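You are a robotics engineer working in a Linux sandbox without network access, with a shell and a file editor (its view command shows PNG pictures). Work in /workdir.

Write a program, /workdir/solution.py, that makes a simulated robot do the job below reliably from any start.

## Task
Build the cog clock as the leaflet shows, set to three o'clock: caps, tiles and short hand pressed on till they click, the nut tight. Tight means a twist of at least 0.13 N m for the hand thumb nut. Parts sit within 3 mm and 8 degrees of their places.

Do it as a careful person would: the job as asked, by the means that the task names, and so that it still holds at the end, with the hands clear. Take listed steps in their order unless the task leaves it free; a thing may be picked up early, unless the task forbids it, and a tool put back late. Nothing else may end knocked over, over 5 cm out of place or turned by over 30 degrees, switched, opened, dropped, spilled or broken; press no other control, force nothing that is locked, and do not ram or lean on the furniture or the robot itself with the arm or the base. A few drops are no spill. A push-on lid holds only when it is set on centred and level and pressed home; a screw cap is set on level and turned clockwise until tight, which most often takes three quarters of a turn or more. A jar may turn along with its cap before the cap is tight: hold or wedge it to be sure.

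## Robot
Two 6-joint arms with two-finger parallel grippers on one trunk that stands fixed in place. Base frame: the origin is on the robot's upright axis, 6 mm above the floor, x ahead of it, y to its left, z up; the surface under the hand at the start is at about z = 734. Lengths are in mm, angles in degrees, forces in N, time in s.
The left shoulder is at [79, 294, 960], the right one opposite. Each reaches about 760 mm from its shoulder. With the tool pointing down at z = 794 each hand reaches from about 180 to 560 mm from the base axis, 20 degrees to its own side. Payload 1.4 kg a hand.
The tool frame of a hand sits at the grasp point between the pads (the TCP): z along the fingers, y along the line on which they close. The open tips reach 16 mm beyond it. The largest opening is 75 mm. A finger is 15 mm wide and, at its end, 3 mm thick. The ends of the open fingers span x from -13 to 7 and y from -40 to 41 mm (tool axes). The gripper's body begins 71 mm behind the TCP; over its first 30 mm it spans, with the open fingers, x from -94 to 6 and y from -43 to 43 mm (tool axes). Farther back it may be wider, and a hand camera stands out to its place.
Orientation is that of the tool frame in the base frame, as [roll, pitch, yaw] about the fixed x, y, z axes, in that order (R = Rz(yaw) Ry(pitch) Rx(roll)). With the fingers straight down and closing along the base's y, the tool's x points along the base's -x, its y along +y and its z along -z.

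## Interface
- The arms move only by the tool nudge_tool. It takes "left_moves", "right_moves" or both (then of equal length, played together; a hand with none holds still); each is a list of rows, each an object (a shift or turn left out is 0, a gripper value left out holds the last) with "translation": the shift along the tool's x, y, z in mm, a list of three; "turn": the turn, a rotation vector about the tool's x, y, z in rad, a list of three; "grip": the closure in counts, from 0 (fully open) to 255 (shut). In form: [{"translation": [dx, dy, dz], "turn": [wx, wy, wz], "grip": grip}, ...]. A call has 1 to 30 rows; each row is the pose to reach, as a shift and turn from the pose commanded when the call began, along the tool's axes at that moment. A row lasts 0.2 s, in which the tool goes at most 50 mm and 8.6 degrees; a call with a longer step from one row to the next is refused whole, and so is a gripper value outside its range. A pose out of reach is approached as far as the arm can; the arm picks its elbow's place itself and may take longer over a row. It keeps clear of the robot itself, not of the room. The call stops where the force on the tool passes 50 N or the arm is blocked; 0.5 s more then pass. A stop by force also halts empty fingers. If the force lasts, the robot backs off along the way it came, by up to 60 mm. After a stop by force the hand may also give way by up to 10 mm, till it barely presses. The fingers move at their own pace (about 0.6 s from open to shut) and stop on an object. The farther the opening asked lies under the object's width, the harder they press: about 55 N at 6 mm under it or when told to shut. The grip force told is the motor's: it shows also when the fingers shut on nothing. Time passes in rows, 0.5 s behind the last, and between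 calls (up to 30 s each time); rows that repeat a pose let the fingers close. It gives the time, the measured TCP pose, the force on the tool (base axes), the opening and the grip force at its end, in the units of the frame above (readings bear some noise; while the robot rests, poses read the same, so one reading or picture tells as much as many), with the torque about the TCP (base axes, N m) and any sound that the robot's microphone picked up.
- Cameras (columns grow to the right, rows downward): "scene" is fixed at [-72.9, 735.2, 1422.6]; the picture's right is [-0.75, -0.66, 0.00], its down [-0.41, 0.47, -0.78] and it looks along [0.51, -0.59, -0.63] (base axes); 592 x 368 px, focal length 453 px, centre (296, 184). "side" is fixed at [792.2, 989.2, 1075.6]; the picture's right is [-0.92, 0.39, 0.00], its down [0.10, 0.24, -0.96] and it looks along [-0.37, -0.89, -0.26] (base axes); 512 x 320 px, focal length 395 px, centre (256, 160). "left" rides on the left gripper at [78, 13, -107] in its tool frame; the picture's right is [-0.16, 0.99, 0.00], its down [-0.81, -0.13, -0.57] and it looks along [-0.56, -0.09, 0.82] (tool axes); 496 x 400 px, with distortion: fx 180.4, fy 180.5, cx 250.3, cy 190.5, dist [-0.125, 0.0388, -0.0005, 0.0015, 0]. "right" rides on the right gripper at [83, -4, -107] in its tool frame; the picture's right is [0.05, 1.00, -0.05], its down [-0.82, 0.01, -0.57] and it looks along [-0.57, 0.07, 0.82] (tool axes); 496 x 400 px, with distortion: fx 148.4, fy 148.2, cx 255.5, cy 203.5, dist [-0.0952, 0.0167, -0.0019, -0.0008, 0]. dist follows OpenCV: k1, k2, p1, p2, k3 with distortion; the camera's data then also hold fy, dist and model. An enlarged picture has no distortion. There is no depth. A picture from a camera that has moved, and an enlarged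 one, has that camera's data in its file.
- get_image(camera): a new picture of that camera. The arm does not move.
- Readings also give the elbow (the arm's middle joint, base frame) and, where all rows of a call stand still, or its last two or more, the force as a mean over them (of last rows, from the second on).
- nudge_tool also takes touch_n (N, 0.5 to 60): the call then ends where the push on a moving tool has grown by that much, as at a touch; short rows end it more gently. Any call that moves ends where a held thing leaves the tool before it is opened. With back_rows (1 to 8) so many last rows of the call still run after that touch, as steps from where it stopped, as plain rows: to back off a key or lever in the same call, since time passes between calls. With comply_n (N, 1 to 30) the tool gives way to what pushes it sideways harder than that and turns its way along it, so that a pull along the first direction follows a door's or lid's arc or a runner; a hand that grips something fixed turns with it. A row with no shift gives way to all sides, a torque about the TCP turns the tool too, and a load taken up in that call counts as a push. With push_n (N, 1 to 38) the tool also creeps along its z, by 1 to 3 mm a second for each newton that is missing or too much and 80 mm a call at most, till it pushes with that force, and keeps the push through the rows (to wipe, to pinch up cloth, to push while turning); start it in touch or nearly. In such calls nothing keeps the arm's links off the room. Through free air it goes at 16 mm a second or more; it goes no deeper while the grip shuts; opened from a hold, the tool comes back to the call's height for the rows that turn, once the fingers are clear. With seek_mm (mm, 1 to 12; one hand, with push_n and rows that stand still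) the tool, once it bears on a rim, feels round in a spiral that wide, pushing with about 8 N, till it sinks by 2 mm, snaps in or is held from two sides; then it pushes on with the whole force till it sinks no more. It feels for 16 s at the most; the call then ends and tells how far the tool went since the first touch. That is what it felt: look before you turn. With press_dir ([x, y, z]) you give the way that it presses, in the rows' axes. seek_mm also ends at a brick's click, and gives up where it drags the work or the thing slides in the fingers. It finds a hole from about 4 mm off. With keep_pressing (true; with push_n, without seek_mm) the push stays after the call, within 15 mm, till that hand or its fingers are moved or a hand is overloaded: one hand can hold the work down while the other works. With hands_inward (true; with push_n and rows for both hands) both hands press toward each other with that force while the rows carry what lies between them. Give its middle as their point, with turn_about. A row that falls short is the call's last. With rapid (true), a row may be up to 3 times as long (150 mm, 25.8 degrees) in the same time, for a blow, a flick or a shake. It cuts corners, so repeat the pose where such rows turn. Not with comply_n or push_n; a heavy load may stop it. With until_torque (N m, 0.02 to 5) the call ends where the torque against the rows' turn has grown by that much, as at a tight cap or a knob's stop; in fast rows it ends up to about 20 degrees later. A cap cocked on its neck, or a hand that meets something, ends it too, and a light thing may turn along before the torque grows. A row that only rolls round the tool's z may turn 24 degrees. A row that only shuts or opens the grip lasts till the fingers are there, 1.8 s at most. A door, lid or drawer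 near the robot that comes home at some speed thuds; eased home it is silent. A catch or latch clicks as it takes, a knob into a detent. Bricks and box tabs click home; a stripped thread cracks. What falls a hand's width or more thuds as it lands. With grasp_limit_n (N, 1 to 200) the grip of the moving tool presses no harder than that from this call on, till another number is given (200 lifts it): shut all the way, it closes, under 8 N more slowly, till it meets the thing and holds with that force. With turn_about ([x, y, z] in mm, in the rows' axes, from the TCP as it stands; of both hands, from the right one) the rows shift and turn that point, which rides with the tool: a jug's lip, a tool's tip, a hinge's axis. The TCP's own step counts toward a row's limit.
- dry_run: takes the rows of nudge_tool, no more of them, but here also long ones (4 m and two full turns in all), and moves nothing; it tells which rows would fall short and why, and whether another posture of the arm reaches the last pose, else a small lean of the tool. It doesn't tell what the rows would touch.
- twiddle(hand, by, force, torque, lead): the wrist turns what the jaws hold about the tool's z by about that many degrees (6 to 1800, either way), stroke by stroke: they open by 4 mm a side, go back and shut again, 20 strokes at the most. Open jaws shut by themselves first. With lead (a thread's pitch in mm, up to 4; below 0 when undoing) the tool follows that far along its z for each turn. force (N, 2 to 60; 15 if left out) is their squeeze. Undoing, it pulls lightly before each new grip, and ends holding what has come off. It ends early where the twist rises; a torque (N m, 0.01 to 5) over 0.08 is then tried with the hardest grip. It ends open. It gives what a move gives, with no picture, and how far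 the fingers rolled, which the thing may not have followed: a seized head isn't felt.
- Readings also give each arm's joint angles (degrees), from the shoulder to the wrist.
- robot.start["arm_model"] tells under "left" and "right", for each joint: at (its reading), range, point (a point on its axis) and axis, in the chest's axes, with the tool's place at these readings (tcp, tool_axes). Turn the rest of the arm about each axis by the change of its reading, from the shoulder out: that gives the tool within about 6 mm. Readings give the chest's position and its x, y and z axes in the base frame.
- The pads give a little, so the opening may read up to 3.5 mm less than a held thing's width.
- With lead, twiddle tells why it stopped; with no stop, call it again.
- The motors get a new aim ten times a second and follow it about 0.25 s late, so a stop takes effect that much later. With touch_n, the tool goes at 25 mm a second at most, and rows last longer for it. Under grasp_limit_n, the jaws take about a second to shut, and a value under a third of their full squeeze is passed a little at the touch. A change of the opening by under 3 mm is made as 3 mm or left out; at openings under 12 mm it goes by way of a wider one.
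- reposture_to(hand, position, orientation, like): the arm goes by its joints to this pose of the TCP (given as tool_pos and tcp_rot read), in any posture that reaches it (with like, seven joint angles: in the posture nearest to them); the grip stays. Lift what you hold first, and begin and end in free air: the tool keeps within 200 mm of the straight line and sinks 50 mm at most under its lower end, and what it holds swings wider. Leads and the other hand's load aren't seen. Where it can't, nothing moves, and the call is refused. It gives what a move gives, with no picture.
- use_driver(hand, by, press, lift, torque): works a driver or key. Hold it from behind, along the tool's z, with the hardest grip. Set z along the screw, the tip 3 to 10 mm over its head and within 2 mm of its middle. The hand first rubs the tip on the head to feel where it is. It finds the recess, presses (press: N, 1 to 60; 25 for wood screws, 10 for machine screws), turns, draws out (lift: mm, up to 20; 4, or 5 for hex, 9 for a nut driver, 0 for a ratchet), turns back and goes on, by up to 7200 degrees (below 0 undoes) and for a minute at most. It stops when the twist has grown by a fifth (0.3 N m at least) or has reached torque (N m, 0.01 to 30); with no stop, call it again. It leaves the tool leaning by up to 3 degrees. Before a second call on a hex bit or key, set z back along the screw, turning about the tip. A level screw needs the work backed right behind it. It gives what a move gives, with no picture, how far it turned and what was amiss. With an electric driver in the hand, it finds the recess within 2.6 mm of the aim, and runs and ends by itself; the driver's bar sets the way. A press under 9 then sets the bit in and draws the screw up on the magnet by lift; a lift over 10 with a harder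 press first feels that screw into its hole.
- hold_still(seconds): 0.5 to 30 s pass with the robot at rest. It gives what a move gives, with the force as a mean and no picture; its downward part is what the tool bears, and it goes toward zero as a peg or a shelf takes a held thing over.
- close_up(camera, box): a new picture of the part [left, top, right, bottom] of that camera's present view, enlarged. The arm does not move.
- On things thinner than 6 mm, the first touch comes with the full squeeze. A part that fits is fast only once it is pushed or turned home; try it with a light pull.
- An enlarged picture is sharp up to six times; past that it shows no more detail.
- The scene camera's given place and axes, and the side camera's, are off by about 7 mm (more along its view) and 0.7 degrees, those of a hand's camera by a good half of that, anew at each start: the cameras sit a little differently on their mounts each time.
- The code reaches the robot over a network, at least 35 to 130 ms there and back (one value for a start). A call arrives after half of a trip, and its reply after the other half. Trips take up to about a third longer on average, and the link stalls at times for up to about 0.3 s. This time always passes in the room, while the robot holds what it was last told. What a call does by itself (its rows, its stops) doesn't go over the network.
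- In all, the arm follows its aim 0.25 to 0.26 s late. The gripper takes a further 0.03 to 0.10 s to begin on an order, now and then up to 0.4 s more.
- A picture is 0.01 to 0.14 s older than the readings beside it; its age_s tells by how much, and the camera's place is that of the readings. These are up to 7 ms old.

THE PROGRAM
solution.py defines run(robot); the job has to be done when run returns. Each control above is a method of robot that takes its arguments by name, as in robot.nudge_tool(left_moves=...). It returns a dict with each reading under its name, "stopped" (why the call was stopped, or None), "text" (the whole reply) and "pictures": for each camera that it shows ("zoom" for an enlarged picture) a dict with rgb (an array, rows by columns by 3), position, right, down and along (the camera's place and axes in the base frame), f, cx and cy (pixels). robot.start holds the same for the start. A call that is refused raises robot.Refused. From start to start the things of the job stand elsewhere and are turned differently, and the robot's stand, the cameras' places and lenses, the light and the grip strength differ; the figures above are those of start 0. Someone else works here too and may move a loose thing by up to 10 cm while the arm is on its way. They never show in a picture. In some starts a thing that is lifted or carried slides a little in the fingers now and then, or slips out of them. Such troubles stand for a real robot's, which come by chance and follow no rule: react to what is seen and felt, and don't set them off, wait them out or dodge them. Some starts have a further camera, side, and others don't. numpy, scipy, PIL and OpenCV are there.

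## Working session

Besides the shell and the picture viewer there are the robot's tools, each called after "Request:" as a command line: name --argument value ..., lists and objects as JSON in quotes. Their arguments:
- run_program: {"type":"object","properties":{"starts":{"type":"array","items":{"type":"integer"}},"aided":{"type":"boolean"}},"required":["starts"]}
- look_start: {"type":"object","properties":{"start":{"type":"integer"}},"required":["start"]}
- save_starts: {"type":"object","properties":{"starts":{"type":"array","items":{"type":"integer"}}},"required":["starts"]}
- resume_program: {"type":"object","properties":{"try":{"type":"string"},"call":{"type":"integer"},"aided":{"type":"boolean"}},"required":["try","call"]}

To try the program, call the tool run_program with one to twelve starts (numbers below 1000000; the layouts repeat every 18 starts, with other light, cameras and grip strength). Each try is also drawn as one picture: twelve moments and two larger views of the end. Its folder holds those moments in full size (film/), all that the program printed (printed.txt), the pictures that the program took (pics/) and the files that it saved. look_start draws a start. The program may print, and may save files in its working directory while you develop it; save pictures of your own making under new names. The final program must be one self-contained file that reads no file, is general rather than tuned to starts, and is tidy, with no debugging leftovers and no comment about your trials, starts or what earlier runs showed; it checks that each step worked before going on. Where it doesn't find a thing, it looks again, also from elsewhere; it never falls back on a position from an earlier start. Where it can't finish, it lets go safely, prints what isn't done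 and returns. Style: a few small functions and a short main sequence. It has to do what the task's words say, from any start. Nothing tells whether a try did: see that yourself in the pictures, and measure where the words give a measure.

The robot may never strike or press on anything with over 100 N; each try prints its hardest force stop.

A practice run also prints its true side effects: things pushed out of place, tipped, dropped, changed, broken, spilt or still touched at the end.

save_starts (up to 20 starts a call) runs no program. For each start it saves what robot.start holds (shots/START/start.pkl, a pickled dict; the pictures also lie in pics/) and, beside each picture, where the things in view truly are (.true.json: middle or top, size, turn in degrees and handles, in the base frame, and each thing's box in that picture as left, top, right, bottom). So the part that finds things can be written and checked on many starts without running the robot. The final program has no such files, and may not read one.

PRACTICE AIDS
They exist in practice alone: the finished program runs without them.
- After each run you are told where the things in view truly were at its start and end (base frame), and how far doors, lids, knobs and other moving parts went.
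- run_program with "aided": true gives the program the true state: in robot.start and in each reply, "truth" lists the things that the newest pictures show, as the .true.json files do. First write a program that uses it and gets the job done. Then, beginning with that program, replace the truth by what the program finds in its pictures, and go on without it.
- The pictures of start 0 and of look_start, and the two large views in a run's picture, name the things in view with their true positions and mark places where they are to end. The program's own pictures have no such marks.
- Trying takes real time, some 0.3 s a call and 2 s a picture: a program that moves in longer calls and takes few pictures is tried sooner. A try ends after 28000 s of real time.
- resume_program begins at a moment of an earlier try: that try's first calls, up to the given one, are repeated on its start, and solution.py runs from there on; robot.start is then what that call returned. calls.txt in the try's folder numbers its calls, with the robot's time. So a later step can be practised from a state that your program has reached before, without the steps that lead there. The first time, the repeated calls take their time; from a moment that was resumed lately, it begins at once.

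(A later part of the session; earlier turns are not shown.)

```bash
cd /workdir && cat src/h_arm.py src/i_calibrate.py
```

```text
# ---------------------------------------------------------------- moving and looking

class Setback(Exception):
    """A step did not work out; it may be tried again."""


def between(a, b, share):
    return at(a[:3, 3] + share * (b[:3, 3] - a[:3, 3]), turn(share * turn_of(b @ inverse(a))) @ a)


def paced(poses, stride, sweep=7.5):
    """Even steps of at most stride mm and sweep degrees along a line of poses, without its first."""
    costs = [max(norm(b[:3, 3] - a[:3, 3]) / stride, norm(turn_of(b @ inverse(a))) / sweep, 1e-6)
             for a, b in zip(poses, poses[1:])]
    total = np.r_[0, np.cumsum(costs)]
    marks = np.interp(np.linspace(0, total[-1], int(total[-1]) + 2)[1:-1], total, range(len(poses)))
    return [between(poses[int(mark)], poses[int(mark) + 1], mark % 1) for mark in marks] + [poses[-1]]


class Arm:
    """One arm. Its poses are true ones: the motors' readings with the joints' offsets added."""

    LAG = np.array([.2, .5, .45, .7, .7, .8])  # degrees by which friction holds each joint back
    GIVE = np.degrees(1 / np.array([300, 330, 400, 28, 28, 28]))  # degrees for each N m

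    def __init__(self, robot, side, bench):
        self.robot, self.side, self.bench = robot, side, bench
        self.linkage = Linkage(robot.start["arm_model"][side], robot.start["chest position"])
        self.lens, self.offsets = robot.start["pictures"][side], np.zeros(6)
        self.partner, self.parked, self.clicked = None, False, False
        self.note(robot.start)
        self.order, self.order_known, self.jaws = self.reading, False, WIDEST
        self.bracket = self.mount = inverse(self.reading) @ camera_pose(self.lens)
        self.part, self.hold = None, None

    def note(self, reply):
        attitude = Rotation.from_euler("xyz", reply[f"{self.side}_tcp_rot"], degrees=True).as_matrix()
        self.reading, self.opening = at(reply[f"{self.side}_tool_pos"], attitude), reply[f"{self.side}_opening"]
        self.force, self.reply = np.array(reply[f"{self.side}_contact_force"]), reply
        self.twist = reply[f"{self.side}_wrist_torque"][2]
        self.listen(reply)

    def listen(self, reply):
        self.clicked |= bool(re.search("heard:.*(snap|click)", reply.get("text") or ""))

    def offset(self, pose, sign=1):
        return self.linkage.forward(self.linkage.angles(pose) + sign * self.offsets)

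    @property
    def pose(self):
        return self.offset(self.reading)

    @property
    def aim(self):
        return self.offset(self.order)

    def play(self, poses, jaws=None, **options):
        """Goes through the poses, one to a row where the steps allow it."""
        self.jaws = self.jaws if jaws is None else jaws
        marks = [self.order] + [self.offset(self.within_reach(pose), -1) for pose in poses]
        orders = [order for pair in zip(marks, marks[1:]) for order in paced(pair, 48, 8.3)]
        for first in range(0, len(orders), 30):
            steps = inverse(self.order) @ orders[first:first + 30]
            rows = [{"translation": step[:3, 3].tolist(), "turn": np.radians(turn_of(step)).tolist(),
                     "grip": round(255 * (1 - self.jaws / WIDEST))} for step in steps]
            self.note(self.robot.nudge_tool(**{f"{self.side}_moves": rows}, **options))
            self.order = orders[first + len(rows) - 1]
            if self.reply["stopped"] or "out of reach" in self.reply["text"]:
                self.order, self.order_known = self.reading, False
                break

    def grip(self, jaws, **options):
        self.play([self.aim] * 2, jaws, **options)

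    def glide(self, pose, stride=10):
        self.play(paced([self.aim, pose], stride))

    def creep(self, pose):
        """Makes up for what the fingertips fall short of the pose."""
        for _ in range(3):
            error = apply(pose, FINGERTIP * Z) - apply(self.pose, FINGERTIP * Z)
            if norm(error) < 1:
                break
            self.glide(shift(np.clip(error, -2.5, 2.5)) @ self.aim)

    def shaken(self, pose):
        """A dying shake about the pose, which frees the joints of their friction."""
        angles = self.linkage.angles(pose)
        sizes = np.linspace(1.8, .5, 8) * (-1) ** np.arange(8)
        return [self.linkage.forward(angles + size * self.LAG) for size in sizes] + [pose]

    def stirred(self, start, end):
        """A way between two poses on which the wrist makes the fingertips circle by a few millimetres."""
        return [self.linkage.forward(self.linkage.angles(self.within_reach(between(start, end, row / 10)))
                                     + 1.7 * self.LAG * [0, 0, 0, np.cos(1.4 * row), np.sin(1.4 * row), 0])
                for row in range(11)] + [end]

    def loaded(self, pose, force):
        """The pose to order so that the fingertips, held back at this pose, push straight down with the force."""
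        angles = self.linkage.angles(pose)
        torques = self.linkage.torques(angles, apply(pose, FINGERTIP * Z), -force * Z)
        return self.linkage.forward(angles + self.GIVE * torques)

    def within_reach(self, pose):
        """The pose, leant outward about the fingertips as far as it takes to reach it."""
        axis, tip = turn(self.linkage.heading(pose[:3, 3]) * Z)[:3, 1], apply(pose, FINGERTIP * Z)
        for lean in range(60):
            leant = shift(tip) @ turn(-lean * axis) @ shift(-tip) @ pose
            if self.linkage.solve(leant[None])[1][0] > 0:
                return leant
        raise Setback(f"the {self.side} arm cannot reach there")

    def anchor(self):
        """Orders the present pose outright, since rows count from the last order and a stop leaves it unknown."""
        attitude = Rotation.from_matrix(self.order[:3, :3]).as_euler("xyz", degrees=True)
        self.note(self.robot.reposture_to(hand=self.side, position=self.order[:3, 3].tolist(),
                                          orientation=attitude.tolist(),
                                          like=list(self.reply[f"{self.side}_joint angles"])))
        self.order_known = True

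    def park(self):
        if not self.parked:
            self.cross(at(self.linkage.points[0] * [1, 1.2, 0] + [250, 0, 980], tool_attitude(0)))
            self.parked = True

    def travel(self, goal, **options):
        self.partner.park()
        self.parked = False
        self.cross(goal, **options)

    def cross(self, goal, jaws=None, settle=False):
        """Goes up, across and down to the goal, no higher than it takes to clear everything."""
        start, bench = self.aim, self.bench
        line = np.array([self.linkage.forward(angles) for angles in
                         np.linspace(self.linkage.angles(start), self.linkage.angles(goal), 50)])
        points = hand_points(max(self.opening, jaws or 0), self.mount)
        if self.part:
            points = np.vstack([points, apply(self.hold, self.part.points[::3])])
        room = bench.headroom(bench.relief(14, self.part), points, line)
        heights = line[:, 2, 3] + np.maximum(16 - room, 0)
        line[:, 2, 3] = np.minimum(np.maximum.accumulate(heights), np.maximum.accumulate(heights[::-1])[::-1])
        up, across, down = ([self.within_reach(pose) for pose in leg] for leg in
                            (paced([start, line[0]], 5), line, paced([line[-1], goal], 5)))
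        rows = paced([start] + up, 20) + up[-1:]
        if not self.order_known:
            self.play(rows)
            self.anchor()
            rows = []
        rows += paced(across, 30) + across[-1:] + paced(across[-1:] + down, 15)
        self.play(rows + (self.shaken(rows[-1]) if settle else rows[-1:]), jaws)
        if self.reply["stopped"]:
            raise Setback(self.reply["stopped"])

    def look(self, centre, radius):
        """An enlarged picture of what lies within the radius of a point."""
        lens, middle = self.lens, apply(inverse(self.pose @ self.mount), centre)
        rim = middle + radius * np.array([X, -X, .8 * Y, -.8 * Y])
        rays = np.c_[np.clip(rim[:, :2] / max(middle[2], 1), -1.8, 1.8), np.ones(4)]
        matrix = np.array([[lens["f"], 0, lens["cx"]], [0, lens["fy"], lens["cy"]], [0, 0, 1]])
        pixels = cv2.projectPoints(rays, np.zeros(3), np.zeros(3), matrix, np.array(lens["dist"]))[0][:, 0]
        low, high = np.clip([pixels.min(0), pixels.max(0)], 0, lens["rgb"].shape[1::-1]).round()
        if min(high - low) < 12:
            raise Setback("the place is out of the camera's sight")
        reply = self.robot.close_up(camera=self.side, box=np.r_[low, high].tolist())
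        self.listen(reply)
        picture = reply["pictures"]["zoom"]
        tool = self.offset(camera_pose(picture) @ inverse(self.bracket))
        view = View(picture, tool @ self.mount)
        for corners in gripper_blocks(self.opening):
            view.cover(apply(tool, corners + .7 * np.sign(corners - corners.mean(0))))
        return view

    def viewpoints(self, centre, distance):
        """Poses from which the camera sees the point past the fingertips, the most upright first."""
        heading = self.linkage.heading(centre)
        choices = sorted(itertools.product(range(-10, 61, 5), (0, -20, 20), (0, -40, 40, -80, 80)),
                         key=lambda c: abs(c[0]) + abs(c[1]) + abs(c[2]) / 4)
        sight = self.mount[:3, 3] + distance * unit(np.array([-.17, 0, 1]))
        poses = np.array([shift(centre) @ tool_attitude(heading, lean) @ turn(sway * X) @ turn(roll * Z) @ shift(-sight)
                          for lean, sway, roll in choices])
        poses = poses[self.linkage.solve(poses)[1] > 8]
        return poses[self.bench.headroom(self.bench.relief(14), hand_points(WIDEST, self.mount), poses) > 25]


# ---------------------------------------------------------------- finding the panel and the arms' errors

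def sight_panel(view, guess, turns):
    """The panel at its nominal size, fitted to a picture from a rough guess, or None."""
    for span in (50, 12):
        guess = fit_rim(view, guess, 114, span)
    quality, pose = match(view, NOMINAL_PANEL, [guess @ turn(by * Z) for by in turns], 6, grain=1.5)
    return pose if quality > .35 else None


def darkest_disc(view, height):
    places = np.dstack([*np.mgrid[150:800:5, -400:500:5], np.full((130, 180), height)])
    pixels = view.project(places)
    seen, light = np.float32(sample(view.clear, pixels)), np.log(sample(view.smooth, pixels).mean(2) + 30)
    radius = norm(np.dstack(np.mgrid[-170:171:5, -170:171:5]))
    inside, around = (cv2.filter2D(seen * light, -1, zone) / (cv2.filter2D(seen, -1, zone) + 1)
                      for zone in np.float32([radius < 105, abs(radius - 150) < 15]))
    return places.reshape(-1, 3)[(seen * (places[..., 0] > 330) * (around - inside)).argmax()]


def find_panel(arm):
    """Looks for a dark disc from one place after another."""
    for spot in np.array([(400, 100), (380, 260), (340, -30), (450, 180)]):
        arm.travel(at((*spot, 970), tool_attitude(arm.linkage.heading(spot), 15)))
        centre = darkest_disc(arm.look(apply(arm.pose, (0, 0, 200)), 300), 777)
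        pose = sight_panel(arm.look(centre, 190), at(centre, turn(-90 * Z)), range(-30, 31, 2))
        if pose is not None:
            return level(pose)
    raise Setback("the clock panel is nowhere to be seen")


def spread(arm, poses, count):
    """Some of the poses, as unlike each other in their joint angles as can be."""
    angles = arm.linkage.solve(poses)[0] * [3, 1, 1, 1, 2, .5]
    chosen = [0]
    while len(chosen) < count:
        chosen.append(norm(angles[:, None] - angles[chosen]).min(1).argmax())
    return poses[sorted(chosen, key=lambda index: angles[index, 5])]


def find_fingers(arm):
    """Sets the camera's place on the hand by where it sees the fingertips."""
    view = arm.look(apply(arm.pose, 2 * Z), 48)
    view.pose, view.clear[3:-3, 3:-3] = arm.bracket, 1
    guesses = [shift(depth * arm.bracket[:3, 2]) for depth in range(-12, 13, 3)]
    quality, pose = match(view, fingers_shape(arm.jaws), guesses, 12, doubt=(.3, 6), grain=.5)
    return quality, inverse(pose) @ arm.bracket


def gather_sightings(arm, bench):
    """Pairs of joint readings and the camera's pose over the panel; the best view of the fingers sets the mount."""
    sightings, mounts = [], []
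    poses = np.concatenate([arm.viewpoints(bench.panel[:3, 3], distance)[:50] for distance in (250, 350)])
    for pose in spread(arm, poses, 8):
        arm.travel(pose, jaws=55)
        view = arm.look(bench.panel[:3, 3], 175)
        panel = sight_panel(view, bench.panel, range(-14, 15, 2))
        if len(mounts) < 3:
            mounts.append(find_fingers(arm))
        if panel is not None:
            sightings.append((arm.linkage.angles(view.pose @ inverse(arm.mount)), inverse(panel) @ view.pose))
    if len(sightings) < 4:
        raise Setback(f"the {arm.side} camera does not make out the panel")
    arm.mount = max(mounts, key=lambda hit: hit[0])[1]
    return sightings


def calibrate(arms, bench):
    """Finds the joints' offsets, the cameras' mounts and the panel's pose and size that explain all sightings."""
    bench.set_out(find_panel(arms[0]), 1.)
    sightings = [gather_sightings(arm, bench) for arm in arms]

    def unpack(x):
        panel = shift(x[:3]) @ bench.panel @ turn(x[3] * Z)
        return panel, .96 + x[4], [(own[:6], turn(own[6:]) @ arm.mount) for arm, own in zip(arms, x[5:].reshape(2, 9))]

    def misfit(x):
        panel, scale, errors = unpack(x)
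        rows = [x / np.r_[50, 50, 50, 20, .04, np.tile([1, 1, 1, 3, 3, 3, .4, .4, .4], 2)]]
        for arm, (offsets, mount), pairs in zip(arms, errors, sightings):
            for angles, camera in pairs:
                seen = panel @ at(camera[:3, 3] * scale, camera) @ inverse(mount)
                error = inverse(arm.linkage.forward(angles + offsets)) @ seen
                rows += [error[:3, 3] / .8, turn_of(error) / .25]
        return np.concatenate(rows)

    panel, scale, errors = unpack(least_squares(misfit, np.zeros(23), loss="soft_l1", x_scale="jac").x)
    bench.set_out(panel, scale)
    for arm, (offsets, mount) in zip(arms, errors):
        arm.offsets, arm.mount = offsets, mount
```

```bash
cd /workdir && cat src/j_find.py src/k_plan.py
```

```text
# ---------------------------------------------------------------- finding the parts

SURE = .36  # the least quality of a match that is believed


def attitudes(part, thorough):
    """Ways in which the part may lie; a cog's or a hand's turn about its own axis is found later."""
    spins = SPINS[::9] if part.kind == "tile" else SPINS[:1]
    if not thorough:
        return spins
    if part.hub:
        return [*spins] + [spin @ turn(by * X) for by in (11, 24) for spin in SPINS[::20]]
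    if part.kind == "tile":
        tips = [turn(by * axis) for axis in (X, Y) for by in (-90, -50, -25, 25, 50, 90)] + [turn(180 * X)]
    else:
        tips = [turn(by * X) for by in (30, 60, 90, 135, 180)[:3 if part.kind == "nut" else 5]]
    return [*spins] + [spin @ tip for tip in tips for spin in SPINS[::9]]


def recognise(view, part, spot, thorough):
    """The best match for the part near a point: (quality, pose, part)."""
    guesses = [at(spot, attitude) @ shift(-part.middle) for attitude in attitudes(part, thorough)]
    if part.hub:
        hubs = [match(view, part.hub, [guess], 30, doubt=(1, 6))[1] for guess in guesses]
        guesses = [view.spin(part.shape, hub) for hub in hubs]
    return *match(view, part.shape, guesses, 2 if part.hub else 16, tries=6 if thorough else 2), part


def identify(view, bench, spot, thorough, credit=0):
    """Takes note of the loose part that lies at a point, unless a better match for it is known elsewhere."""
    loose = sorted((part for part in bench.parts if not part.done), key=lambda part: -part.trust)
    loose = {part.name.split(" at ")[0]: part for part in loose}.values()
    taken = [apply(part.pose, part.middle) for part in bench.parts if part.pose is not None]

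    def best_of(hits):
        hits = [hit for hit in hits if all(norm(apply(hit[1], hit[2].middle) - place) > 12 for place in taken)]
        return max(hits, key=lambda hit: hit[0] + .12 * bool(hit[2].hub), default=(0, None, bench.parts[0]))

    hits = [recognise(view, part, spot, False) for part in loose]
    if thorough and best_of(hits)[0] < .5:
        hits += [recognise(view, part, spot, True) for part in loose if part.pose is None]
    quality, pose, part = best_of(hits)
    if quality > SURE and quality + credit > part.trust:
        part.pose, part.trust = pose, quality + credit


def busy_spots(view, centre, radius):
    """Pixels where edges of many directions meet, unlike wood grain and straight borders; the nearest first."""
    steps = np.arange(-radius, radius)
    places = centre + steps[:, None, None] * X + steps[:, None] * Y
    pixels = view.project(places)
    colour = cv2.GaussianBlur(np.log(sample(view.image, pixels) + 20), (0, 0), 1)
    slopes = np.gradient(colour, axis=0) + 1j * np.gradient(colour, axis=1)
    doubled = (slopes ** 2).sum(2) * cv2.erode(sample(view.clear, pixels), np.ones((9, 9)))
    doubled = np.dstack([doubled.real, doubled.imag]) / (abs(doubled)[..., None] + .1 ** 2)
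    business = cv2.GaussianBlur(norm(doubled), (0, 0), 7) - norm(cv2.GaussianBlur(doubled, (0, 0), 7))
    peaks = (business == cv2.dilate(business, np.ones((31, 31)))) & (business > .05) & (norm(places - centre) < radius)
    return pixels[peaks][np.argsort(norm(places[peaks] - centre))]


def find_mat(views, bench):
    """Sets the mat's edges by the lighter border that runs along them."""
    for side, axis in np.ndindex(2, 2):
        outward = np.arange(*((280, 440), (122, 200))[axis])
        local = ((2 * side - 1) * outward[:, None] * (X, Y)[axis]
                 + np.linspace(-1, 1, 70)[:, None, None] * (130 * Y, 330 * X)[axis])
        points, rise = apply(bench.mat_pose, local), np.zeros(len(outward) - 4)
        for view in views:
            pixels = view.project(points)
            light = np.log(sample(view.smooth, pixels).mean(2) + 10)
            seen = sample(view.clear, pixels).all(1) & (norm(points - view.pose[:3, 3]) < 450).all(1)
            rise += np.clip(light[seen, 4:] - light[seen, :-4], -.15, .15).sum(0)
        first = (rise >= rise.max() / 2).argmax()
        bench.mat[side, axis] = (2 * side - 1) * (outward[first + rise[first:first + 7].argmax()] + 2 + MAT_BORDER)


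def scan(arms, centre, wanted, effort):
    """Looks down on a stretch of the bench for the wanted parts; with more effort, from a less usual side."""
    arm = min(arms, key=lambda arm: norm(centre - arm.linkage.points[0]))
    bench, poses = arm.bench, arm.viewpoints(centre, 290)
    if len(poses) == 0:
        return []
    arm.travel(poses[min(25 * (effort // 2), len(poses) - 1)], jaws=0)
    wide = arm.look(centre, 200)
    for pixel in busy_spots(wide, centre + 5 * Z, 160):
        spot, above = (wide.on_level(pixel, pose[2, 3] + 5) for pose in (bench.mat_pose, bench.panel))
        on_panel = norm(above - bench.panel[:3, 3]) < PANEL_RADIUS
        spot, (x, y) = above if on_panel else spot, abs(bench.local(spot))
        known = [wide.project(apply(part.pose, part.points)) for part in bench.parts
                 if part.pose is not None and not part.done]
        if all(part.pose is not None for part in wanted):
            break
        if on_panel and all(part.last_seen is None for part in wanted):
            continue
        if x < 520 and y < 230 + 20 * effort and all(norm(pixels - pixel).min() > 7 for pixels in known):
            identify(arm.look(spot, 75), bench, spot, effort > 0)
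    return [wide]


def stretches(bench):
    """The middles of stretches that cover the bench, in a line from its right to its left."""
    return apply(bench.mat_pose, [(x, y * (-1) ** column * (1 if x else 1.4), 0)
                                  for column, x in enumerate((330, 170, 0, -170, -330)) for y in (-115, 115)])


def survey(arms, bench):
    find_mat([view for centre in stretches(bench) for view in scan(arms, centre, bench.parts, 0)], bench)


def search(arms, part):
    """Looks for a part where it was last seen, and then everywhere."""
    bench, centres = arms[0].bench, list(stretches(arms[0].bench))
    if part.last_seen is not None:
        near = np.r_[part.last_seen[:2], bench.mat_pose[2, 3]]
        centres = sorted([near] + centres, key=lambda centre: norm(centre - near))
    for effort, centre in itertools.product((1, 2), centres):
        scan(arms, centre, [part], effort)
        if part.pose is not None:
            return
    raise Setback(f"the {part.name} is nowhere to be seen")


# ---------------------------------------------------------------- choosing grips

def tumbled(part):
    return part.pose is not None and tilt(part.pose) > 55


def grips(part, any_way=False):
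    """Poses of the tool in the part's frame, by heading and lean, with the fingertips just above its foot."""
    def grip(heading, lean):
        x, sine = np.clip(lean / 8 - 1, -6, 4), np.sin(np.radians(lean))
        if any_way:
            return shift(part.middle) @ tool_attitude(heading, lean) @ shift(1, 0, 1 - FINGERTIP)
        rise = part.collar + max((5 - x) * sine, (-8 - x) * sine)
        return shift(rise * Z) @ tool_attitude(heading, lean) @ shift(-x, 0, -FINGERTIP)

    headings = {"tile": range(0, 360, 90), "hand": (0, 20, 40, 140, 160, 180, 200, 220, 320, 340)}
    return np.array([[grip(heading, lean) for lean in (range(-180, 180, 5) if any_way else range(-40, 61, 5))]
                     for heading in headings.get(part.kind, range(0, 360, 15))])


def width(part, grip):
    return part.sides[abs(grip[..., :2, 1]).argmax(-1)]


def strain(arm, tools):
    """How awkward each pose of the tool is for the arm; infinite where it cannot be had."""
    angles, margin = arm.linkage.solve(tools.reshape(-1, 4, 4))
    lean = angle(-tools[..., 2, :3].reshape(-1, 3), np.array([.14, 0, 1]))
    cost = (lean / 20) ** 2 + (np.maximum(55 - angles[:, 2], 0) / 16) ** 2 + (angles[:, 5] / 120) ** 2
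    return np.where((margin > 2) & (lean < 50), cost + 4 / np.maximum(margin, 1), np.inf).reshape(tools.shape[:-2])


def trouble(arm, part, pose, holds):
    """The strain of each grip with the part at this pose, and the lack of room for it."""
    tools, widths, bench = pose @ holds, width(part, holds), arm.bench
    cost = strain(arm, tools)
    for margin, most in ((1.5, np.inf), (6, 1)):
        relief = bench.relief(margin, part)
        for size in np.unique(widths):
            some = (widths == size) & (cost < np.inf)
            lack = np.maximum(-bench.headroom(relief, hand_points(size + PLAY, arm.mount), tools[some]), 0)
            cost[some] += np.minimum((lack / 3) ** 2, most)
    return cost


def seating_trouble(arm, part, holds):
    cost = 2 * trouble(arm, part, arm.bench.panel @ part.seat, holds)
    return cost.min(0) if part.round else cost


def resting_lean(holds):
    """The tool's lean for setting the part down, upright or else on its side, and by how much it will have to tip."""
    lean = np.degrees(np.arctan2(-holds[..., 2, 0], -holds[..., 2, 2]))
    lean = np.where(abs(lean) > 100, lean - 90 * np.sign(lean), lean)
    return np.clip(lean, -33, 47), abs(lean - np.clip(lean, -33, 47))


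def choose_grip(arms, part, detour):
    """The best arm and grip for the part, and whether it can go to its seat without being set down on the way."""
    holds, plans = grips(part, tumbled(part)), []
    seatings = [np.array(99.) if tumbled(part) else seating_trouble(arm, part, holds) for arm in arms]
    by_stages = min(seating.min() for seating in seatings) + detour + (resting_lean(holds)[1] / 8) ** 2
    for arm, seating in zip(arms, seatings):
        direct = (seating < by_stages) & (not tumbled(part))
        costs = trouble(arm, part, part.pose, holds) + np.where(direct, seating, by_stages)
        plans.append((costs.min(), arm, holds.reshape(-1, 4, 4)[costs.argmin()], direct.flat[costs.argmin()]))
    cost, *plan = min(plans, key=lambda plan: plan[0])
    if cost == np.inf:
        part.lose(part.pose)
        raise Setback(f"the {part.name} is out of reach")
    return plan


def choose_seat(arm):
    """The held part's pose on the panel; a round one is turned as suits the arm."""
    part, spins = arm.part, SPINS[::3] if arm.part.round else SPINS[:1]
    costs = trouble(arm, part, arm.bench.panel @ part.seat, spins @ inverse(arm.hold))
    return part.seat @ spins[costs.argmin()], costs.min()


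def choose_rest(arms, arm):
    """A pose of the tool that sets the held part on the mat where it is easily taken again for its seat."""
    part, bench, holds = arm.part, arm.bench, grips(arm.part)
    carried = apply(arm.hold, np.vstack([part.points, part.points * [1, 1, 0]])[::3])
    points = np.vstack([hand_points(arm.opening + PLAY, arm.mount), carried])
    attitude = tool_attitude(0, resting_lean(inverse(arm.hold))[0])
    above = shift(*-apply(attitude @ arm.hold, part.middle)[:2], -apply(attitude, points)[:, 2].min()) @ attitude
    spots = apply(bench.mat_pose, [(x, y, 0) for x in range(-320, 321, 20) for y in range(-140, 141, 20)])
    spots = spots[(bench.inset(spots) > 30) & (norm(spots - bench.panel[:3, 3]) > PANEL_RADIUS + 40)]
    places = (np.array([shift(spot) for spot in spots])[:, None] @ SPINS[::10]).reshape(-1, 4, 4)
    onward = []
    for taker in arms:
        seating = np.broadcast_to(seating_trouble(taker, part, holds), holds.shape[:2]).ravel()
        best = seating.argsort(kind="stable")[:24:3] if part.round else seating.argsort()[:6]
        tools = (places @ level(above @ arm.hold))[:, None] @ holds.reshape(-1, 4, 4)[best]
        onward.append((strain(taker, tools) + seating[best]).min(1))
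    costs = strain(arm, places @ above) + np.min(onward, 0)
    best = costs.argsort()[:800]
    tools, costs = places[best] @ above, costs[best]
    for margin, weight in ((6, 10), (20, 1)):
        costs += weight * np.clip(-bench.headroom(bench.relief(margin, part), points, tools) - .5, 0, 2)
    return tools[costs.argmin()]
```

```bash
cd /workdir && cat src/l_handle.py; cat dev3.py
```

```text
# ---------------------------------------------------------------- taking parts and setting them down

def squared(part, hold):
    """The part's pose in the hand once the pads have centred it and turned it flush."""
    across = hold[1, :3] * [1, 1, 0]
    if part.kind == "tile":
        across = across * (abs(across) == abs(across).max())
    attitude = swing(hold[:3, :3] @ unit(across), Y) @ hold
    return at(apply(hold, part.middle) * [1, 0, 1], attitude) @ shift(-part.middle)


def check_grasp(arm):
    if arm.part and arm.opening < 1:
        part, arm.part = arm.part, None
        part.lose(arm.pose @ arm.hold)
        raise Setback(f"the {part.name} is not in the fingers")


def sight_held(arm):
    """Measures how the part sits in the fingers, and returns the picture."""
    check_grasp(arm)
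    part = arm.part
    view = arm.look(apply(arm.pose @ arm.hold, part.middle), part.radius + 16)
    tool = view.pose @ inverse(arm.mount)
    quality, pose = match(view, part.shape, [tool @ arm.hold], 6, doubt=(3, 2))
    if quality < .42:
        turned = [tool @ at(arm.hold[:3, 3], turn(tip * Y) @ arm.hold) for tip in range(-24, 25, 6)]
        guesses = [view.spin(part.shape, view.slide(part.hub, guess, 10, .6)[1]) for guess in turned if part.hub]
        quality, pose = match(view, part.shape, [pose] + turned + guesses, 10, doubt=(4, 3), tries=5)
    if quality < .22:
        raise Setback(f"the {part.name} does not sit right in the fingers")
    arm.hold = inverse(tool) @ pose
    return view


def approach(arms, part, detour):
    """Brings a hand over the part and makes sure of it from close by: (arm, grip, whether it suits the seat)."""
    for _ in range(4):
        if part.pose is None:
            search(arms, part)
        arm, grip, direct = choose_grip(arms, part, detour)
        arm.travel(shift(24 * Z) @ part.pose @ grip, jaws=width(part, grip) + PLAY)
        before = part.pose
        part.lose(before)
        identify(arm.look(part.last_seen, part.radius + 25), arm.bench, part.last_seen, True, credit=1)
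        if part.pose is not None:
            spins = SPINS if part.round else SPINS[:1]
            spin = spins[np.trace((inverse(before) @ part.pose @ spins)[:, :3, :3], axis1=1, axis2=2).argmax()]
            change = inverse(before) @ part.pose @ spin
            if norm(change[:3, 3]) < 12 and norm(turn_of(change)) < 10:
                return arm, spin @ grip, direct
    raise Setback(f"the {part.name} is hard to make out")


def pick(arm, part, grip):
    goal = part.pose @ grip
    arm.play(paced([arm.aim, shift(14 * Z) @ goal], 8) + paced([shift(14 * Z) @ goal, shift(-Z) @ goal], 5))
    arm.creep(goal)
    arm.hold = squared(part, inverse(arm.pose) @ part.pose)
    part.lose(part.pose)
    arm.grip(0)
    arm.part = part
    arm.glide(shift(18 * Z) @ arm.aim)
    sight_held(arm)


def let_go(arm):
    if arm.part:
        arm.part.lose(arm.pose @ arm.hold)
    arm.part = None
    arm.grip(min(arm.opening + PLAY, WIDEST))
    arm.glide(shift(22 * Z) @ arm.aim, 8)


def set_down(arms, arm):
    """Puts the held part on the mat, from where it can be taken with a better grip or by the other hand."""
    part, goal = arm.part, choose_rest(arms, arm)
    arm.travel(shift(8 * Z) @ goal)
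    arm.glide(shift(-3 * Z) @ goal, 3)
    check_grasp(arm)
    pose = arm.pose @ arm.hold
    let_go(arm)
    part.pose = level(pose) if tilt(pose) < 35 else None


# ---------------------------------------------------------------- putting parts on the panel

def track_panel(arm, *closer):
    """The panel's pose as this hand sees it now; closer pictures sharpen it."""
    bench, shape = arm.bench, arm.bench.dial()
    views = [arm.look(bench.panel[:3, 3], 150), *closer]
    for view in views if arm.part else []:
        view.cover(apply(arm.pose @ arm.hold, arm.part.points))
    quality, pose = match(views[0], shape, [bench.panel @ turn(by * Z) for by in (-2, 0, 2)], 10, (1.5, 4), tries=1)
    if quality < .3:
        rough = bench.panel
        for span in (40, 12):
            rough = fit_rim(views[0], rough, 114 * bench.scale, span)
        guesses = [guess @ turn(by * Z) for guess in (pose, rough) for by in range(-14, 15, 2)]
        quality, pose = match(views[0], shape, guesses, 6, (2, 5))
    if quality < .18 or tilt(pose) > 6:
        raise Setback("the panel is not to be made out")
    pose = fit(views, shape, pose, (1, 3), (4, 2))
    bench.move_panel(at((*pose[:2, 3], bench.panel[2, 3]), level(pose)))
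    return pose


def sight_seat(arm, seat):
    """Where the seat is, and where the held part is from there."""
    place = track_panel(arm, sight_held(arm)) @ seat
    return place, (inverse(place) @ arm.pose @ arm.hold)[:3, 3]


def thread_on(arm, seat):
    """Works the held part down its pin until it rests, and returns the tool's pose for the part fully home."""
    part, bias, misses = arm.part, np.zeros(2), 0
    rests_at = 5.5 if part.kind == "nut" else 3.6 if part.clicks else 2.5
    arm.travel(arm.bench.panel @ seat @ shift((part.pin + 7) * Z) @ inverse(arm.hold))
    arm.clicked = False
    place, error = sight_seat(arm, seat)
    while misses < 8:
        on_pin = error[2] < part.pin - 1.5 and norm(error[:2]) < 4.5
        height = error[2] if on_pin else part.pin
        aside = bias + polar(min(max(misses - 1, 0), 2.5), 2.4 * misses)[0]
        start, end = (place @ shift(*aside, z) @ inverse(arm.hold) for z in (height + 2, max(height - 7, -1)))
        arm.play(paced([arm.aim, start], 4) + arm.stirred(start, end))
        place, error = sight_seat(arm, seat)
        if error[2] < rests_at and norm(error[:2]) < 3.5:
            return place @ inverse(arm.hold)
        if error[2] > height - 2 or norm(error[:2]) > 4.5:
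            bias, misses = np.clip(bias - .5 * error[:2], -3, 3), misses + 1
    raise Setback(f"the {part.name} does not go onto its pin")


def press(arm, home):
    """Pushes down harder and harder until it clicks."""
    for force in (12, 22, 30, 36, 42):
        if arm.clicked or arm.reply["stopped"] or norm(arm.force) > 44:
            break
        arm.play([between(arm.aim, arm.loaded(home, force), share) for share in (.35, .7, 1)])
    arm.play([between(arm.aim, home, .5), home])


def press_from_above(arm, part):
    """Presses on the part's top with the fingertips; they straddle the spindle where it stands in the way."""
    top = apply(part.pose, 2 * part.middle)
    tools = np.array([shift(top) @ tool_attitude(heading, lean) @ shift(-min(lean / 2, 3), 0, -FINGERTIP)
                      for heading in range(0, 360, 15) for lean in range(0, 35, 5)])
    tool = inverse(arm.bench.panel) @ tools[strain(arm, tools).argmin()]
    arm.travel(arm.bench.panel @ shift(max(part.pin - 4, 8) * Z) @ tool, jaws=12 if part.hub else 0, settle=True)
    home = track_panel(arm) @ tool
    arm.glide(shift(2 * Z) @ home, 4)
    arm.creep(shift(3 * Z) @ home)
    press(arm, home)
    arm.glide(shift(25 * Z) @ home)


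def confirm(arm, part, pose):
    """Checks that the part has stayed on its pin now that the fingers are off it."""
    view = arm.look(apply(pose, part.middle), part.radius + 20)
    guesses = [pose @ turn(droop * Y) for droop in ((0, 5, 10) if part.kind == "hand" else (0,))]
    quality, pose = match(view, part.shape, guesses, 8, doubt=(4, 4))
    error = inverse(track_panel(arm) @ part.seat) @ pose
    if quality < .15 or norm(error[:2, 3]) > 5:
        raise Setback(f"the {part.name} has not stayed on its pin")


def mount(arm, seat):
    part = arm.part
    home = thread_on(arm, seat)
    if part.clicks:
        press(arm, home)
    pose = arm.pose @ arm.hold
    let_go(arm)
    confirm(arm, part, pose)
    part.pose, part.done = arm.bench.panel @ part.seat, True


def build_in(arms, part):
    """Fetches the part and puts it on its pin, starting afresh after each setback; returns the arm that did it."""
    for attempt in range(10):
        try:
            for arm in arms:
                check_grasp(arm)
                if arm.part:
                    set_down(arms, arm)
            arm, grip, direct = approach(arms, part, 4 + 2 * attempt)
            pick(arm, part, grip)
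            seat, cost = choose_seat(arm)
            if direct and cost < 8 + attempt:
                mount(arm, seat)
                return arm
        except Setback as setback:
            print(f"Trying again: {setback}.")
    raise Setback(f"the {part.name} could not be put on")


def click_home(arm, part):
    for _ in range(3):
        if not arm.clicked:
            press_from_above(arm, part)
    if not arm.clicked:
        print(f"No click was heard from the {part.name}.")


# ---------------------------------------------------------------- the nut

TIGHT = .24  # N m over the arm's own friction: well past the 0.13 asked for, and short of turning the panel


def nut_grip(panel, nut, heading, lean, rise):
    return at(apply(panel @ nut.seat, rise * Z), swing(Z, panel[:3, 2]) @ tool_attitude(heading, lean)) @ shift(
        -lean / 12, 0, -FINGERTIP)


def choose_stroke(arms, nut):
    """The arm, lean and headings, in clockwise order, for the longest easy stroke about the spindle."""
    plans = []
    for arm, lean, half in itertools.product(arms, range(5, 40, 5), (32, 48, 64)):
        headings = arm.linkage.heading(nut.pose[:3, 3]) + np.arange(half, -half - 1, -8)
        tools = np.array([nut_grip(arm.bench.panel, nut, heading, lean, 5) for heading in headings])
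        plans.append((strain(arm, tools).max() + 120 / half, arm, lean, headings))
    return min(plans, key=lambda plan: plan[0])[1:]


def tighten(arms, nut):
    """Screws the nut down stroke by stroke, bearing on it to hold the panel, until the twist has risen enough."""
    arm, lean, headings = choose_stroke(arms, nut)
    twists, turned, jaws = [], 0, nut.sides[0] + PLAY
    arm.travel(nut_grip(arm.bench.panel, nut, headings[0], lean, 22), jaws=jaws)
    while turned < 12 * 360:
        rise = max(6 - .7 * turned / 360, 2.5)
        panel = track_panel(arm)
        stroke = [nut_grip(panel, nut, heading, lean, rise) for heading in headings]
        arm.glide(stroke[0], 5)
        arm.creep(stroke[0])
        arm.grip(0, grasp_limit_n=35)
        for first in range(1, len(stroke), 4):
            arm.play([arm.loaded(pose, 7) for pose in stroke[first:first + 4]])
            twists, turned = twists + [arm.twist], turned + 32
            if arm.reply["stopped"]:
                break
            if arm.twist > np.median(twists) + TIGHT:
                arm.play([stroke[first + 3]])
                return let_go(arm)
        arm.play([arm.aim] + stroke[first + 3::-1], jaws)
    raise Setback("the nut does not come tight")


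# ---------------------------------------------------------------- the job

def withdraw(arms):
    for arm in sorted(arms, key=lambda arm: arm.parked):
        for _ in range(3):
            try:
                check_grasp(arm)
                if arm.part:
                    set_down(arms, arm)
                arm.park()
            except (Setback, arm.robot.Refused) as setback:
                print(f"While withdrawing: {setback}.")


def run(robot):
    bench = Bench()
    left, right = arms = [Arm(robot, side, bench) for side in ("left", "right")]
    left.partner, right.partner = right, left
    try:
        calibrate(arms, bench)
        survey(arms, bench)
        for part in bench.parts:
            arm = build_in(arms, part)
            if part.clicks:
                click_home(arm, part)
        tighten(arms, bench.parts[-1])
    except (Setback, robot.Refused) as setback:
        missing = [part.name for part in bench.parts if not part.done]
        print(f"Not done: {setback}. The nut is not tight; still to be put on: {', '.join(missing) or 'nothing'}.")
    withdraw(arms)

# ---- development harness (not part of the final file): logs to log.txt, pictures to D.pkl (stream), states to S.pkl
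import pickle,time,traceback,os,builtins,sys,functools
cv2.setNumThreads(1)
np.set_printoptions(suppress=True,linewidth=170,precision=1)
START=int(os.getcwd().split('start')[-1]); _LOGF=open('log.txt','w',buffering=1); _DF=open('D.pkl','wb'); _SF=open('S.pkl','wb')
T0=time.time(); G=dict(n=0,t=0,pic=-1,rt=0.,arms=[],q=0)
def print(*a): builtins.print('%4.0f c%d p%d'%(G['t'],G['n'],G['pic']),*a,file=_LOGF)
def pv(T): return np.r_[T[:3,3],turn_of(T)]
def extra(t): return ' | '.join(l for l in t.split('\n') if l and not l.startswith(('left_','right_','chest','time','left joints','right joints','stops so far')) and 'joints allow' not in l)
class Counting:
    def __init__(s,r): s._r=r; s.start=r.start; s.Refused=r.Refused
    def __getattr__(s,n):
        f=getattr(s._r,n)
        def g(**k):
            t=time.time()
            if t-T0>M.get('LIMIT',3600): raise TimeoutError
            try: r=f(**k)
            finally: G['n']+=1; G['rt']+=time.time()-t
            G['t']=r.get('time') or G['t']; e=extra(r['text'])
            if e and (n!='close_up' or 'heard' in e): print('   !',n,e[:200])
            return r
        return g
def wrap(owner,name):
    def deco(after):
        f=owner[name] if isinstance(owner,dict) else getattr(owner,name)
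        def g(*a,**k): return after(f,*a,**k)
        owner.__setitem__(name,g) if isinstance(owner,dict) else setattr(owner,name,g)
    return deco
M=globals()
@wrap(Arm,'__init__')
def _(f,s,*a): f(s,*a); G['arms'].append(s)
@wrap(Arm,'look')
def _(f,s,centre,radius):
    v=f(s,centre,radius); G['pic']+=1
    pickle.dump(dict(tag=sys._getframe(2).f_code.co_name,side=s.side,rgb=v.image.astype(np.uint8),f=v.focal,cx=v.centre[0]+.5,cy=v.centre[1]+.5,pose=v.pose,clear=np.packbits(v.clear),centre=np.array(centre),radius=radius,t=G['t'],tool=s.pose,opening=s.opening,hold=s.hold,part=s.part and s.part.name,panel=s.bench.panel,scale=s.bench.scale,n=G['n'],done=[p.done for p in s.bench.parts]),_DF); _DF.flush()
    return v
@wrap(M,'match')
def _(f,*a,**k): r=f(*a,**k); G['q']=r[0]; G['P']=r[1]; G.setdefault('qs',[]).append(r); return r
def snap(tag):
    arms=G['arms']; b=arms[0].bench
    pickle.dump(dict(tag=tag,n=G['n'],pic=G['pic'],bench={k:v for k,v in vars(b).items() if k not in('parts','shape')},arms=[{**{k:v for k,v in vars(a).items() if k in('offsets','mount','bracket','order','jaws','order_known','parked','hold','clicked')},'part':a.part and b.parts.index(a.part)} for a in arms],parts=[(p.pose,p.trust,p.last_seen,p.done) for p in b.parts]),_SF); _SF.flush()
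def where(p): b=G['arms'][0].bench; return '%s z%+.1f tilt %.0f'%(p.pose[:2,3].round(),apply(p.pose,np.vstack([p.points,p.points*[1,1,0]]))[:,2].min()-b.mat_pose[2,3],tilt(p.pose))
@wrap(M,'calibrate')
def _(f,arms,b): f(arms,b); print('calibrated',pv(b.panel),'%.3f'%b.scale,*[a.offsets for a in arms]); snap('survey')
@wrap(M,'survey')
def _(f,arms,b): f(arms,b); print('surveyed',b.mat.ravel(),'missing',[p.name for p in b.parts if p.pose is None])
@wrap(M,'search')
def _(f,arms,p): print(' search',p.name,p.last_seen); f(arms,p)
@wrap(M,'recognise')
def _(f,*a): r=f(*a); G['hits'].append(r); return r
@wrap(M,'identify')
def _(f,v,b,spot,*a,**k):
    old=[p.pose for p in b.parts]; G['hits']=[]; f(v,b,spot,*a,**k); G['qs']=[]
    top=' '.join('%s %.2f'%(h[2].name,h[0]) for h in sorted(G['hits'],key=lambda h:-h[0])[:2])
    new=[p for p,o in zip(b.parts,old) if p.pose is not o]
    print('  id' if new else '  no',*[p.name+' '+where(p) for p in new] or [spot.round()],'(',top,')')
@wrap(M,'build_in')
def _(f,arms,p): snap(p.name); print('PART',p.name); return f(arms,p)
@wrap(M,'choose_grip')
def _(f,arms,p,d):
    a,g,direct=r=f(arms,p,d); T=p.pose@g; print(' plan',a.side,'lean %.0f/%.0f j4 %.0f'%(180-tilt(g),180-tilt(T),a.linkage.angles(T)[2]),'direct' if direct else 'STAGED','cost %.1f'%trouble(a,p,p.pose,g[None])[0]); return r
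@wrap(Arm,'creep')
def _(f,s,P):
    e=lambda:apply(s.pose,16*Z)-apply(P,16*Z); e0=e(); n=G['n']; f(s,P); print('  creep',e0,G['n']-n,e(),'F',s.force)
@wrap(M,'sight_held')
def _(f,a):
    h=a.hold; G['qs']=[]
    try: return f(a)
    finally:
        d=np.r_[a.hold[:3,3]-h[:3,3],turn_of(a.hold@inverse(h))]; G['qh']=G['q']
        if sys._getframe(2).f_code.co_name=='pick' or abs(d).max()>1.5 or G['q']<.3: print('  held',*['%.2f'%q for q,_ in G['qs']],'open',a.opening,d)
@wrap(M,'track_panel')
def _(f,a,*v):
    old=a.bench.panel
    try: G['pan']=f(a,*v); return G['pan']
    finally:
        d=pv(inverse(old)@a.bench.panel)[[0,1,5]]
        if G['q']<.28 or abs(d).max()>4: print('  panel %.2f'%G['q'],d)
@wrap(M,'sight_seat')
def _(f,a,seat): r=f(a,seat); print('  seat %.2f %.2f'%(G['qh'],G['q']),pv(inverse(r[0])@a.pose@a.hold),'F',a.force); return r
@wrap(M,'choose_seat')
def _(f,a): r=f(a); print('  seatcost %.1f j4 %.0f'%(r[1],a.linkage.angles(a.bench.panel@r[0]@inverse(a.hold))[2])); return r
@wrap(M,'set_down')
def _(f,arms,a): p=a.part; f(arms,a); print(' set down',p.name,p.last_seen)
@wrap(M,'press')
def _(f,a,h): n=G['n']; f(a,h); print('  press',G['n']-n-1,'clicked' if a.clicked else 'NO CLICK')
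@wrap(M,'confirm')
def _(f,a,p,P):
    G['qs']=[]
    try: f(a,p,P)
    finally: q,P=G['qs'][0]; e=inverse(G['pan']@p.seat)@P; print('  confirm %.2f'%q,e[:3,3],'tilt %.0f'%tilt(e),'' if p.round else 'yaw %.1f'%turn_of(e)[2])
@wrap(M,'tighten')
def _(f,arms,p): snap('tighten'); G['tw']=[]; f(arms,p); print('TIGHT',len(G['tw']),' '.join('%d'%round(100*t) for t in G['tw']))
@wrap(Arm,'play')
def _(f,s,poses,*a,**k):
    f(s,poses,*a,**k)
    if 'tw' in G and len(poses)==4 and s.jaws==0: G['tw'].append(s.twist)
_run=run
def run(robot):
    t=time.time()
    try: (M.get('main') or _run)(Counting(robot))
    except Exception: print(traceback.format_exc()[-1200:])
    b=G['arms'][0].bench; snap('end')
    print('END real %.0f s, in calls %.0f, cpu %.0f'%(time.time()-t,G['rt'],time.process_time()),'panel moved',pv(inverse(b.mat_pose)@b.panel)[[0,1,5]])
def stream(path):
    with open(path,'rb') as f:
        while f.peek(1): yield pickle.load(f)
def restore(robot,run,tag):
    S=[s for s in stream(f'/workdir/runs/{run:03d}_start{START}/S.pkl') if s['tag']==tag][0]; now=robot.start; robot.start=pickle.load(open(f'/workdir/shots/{START}/start.pkl','rb'))
    b=Bench(); arms=[Arm(robot,s,b) for s in ('left','right')]; arms[0].partner,arms[1].partner=arms[::-1]
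    b.set_out(S['bench']['panel'],S['bench']['scale']); vars(b).update(S['bench'])
    for a,x in zip(arms,S['arms']): a.note(now); vars(a).update(x); a.part=None if x['part'] is None else b.parts[x['part']]
    for p,x in zip(b.parts,S['parts']): p.pose,p.trust,p.last_seen,p.done=x
    G['n']=S['n']; return arms,b
```

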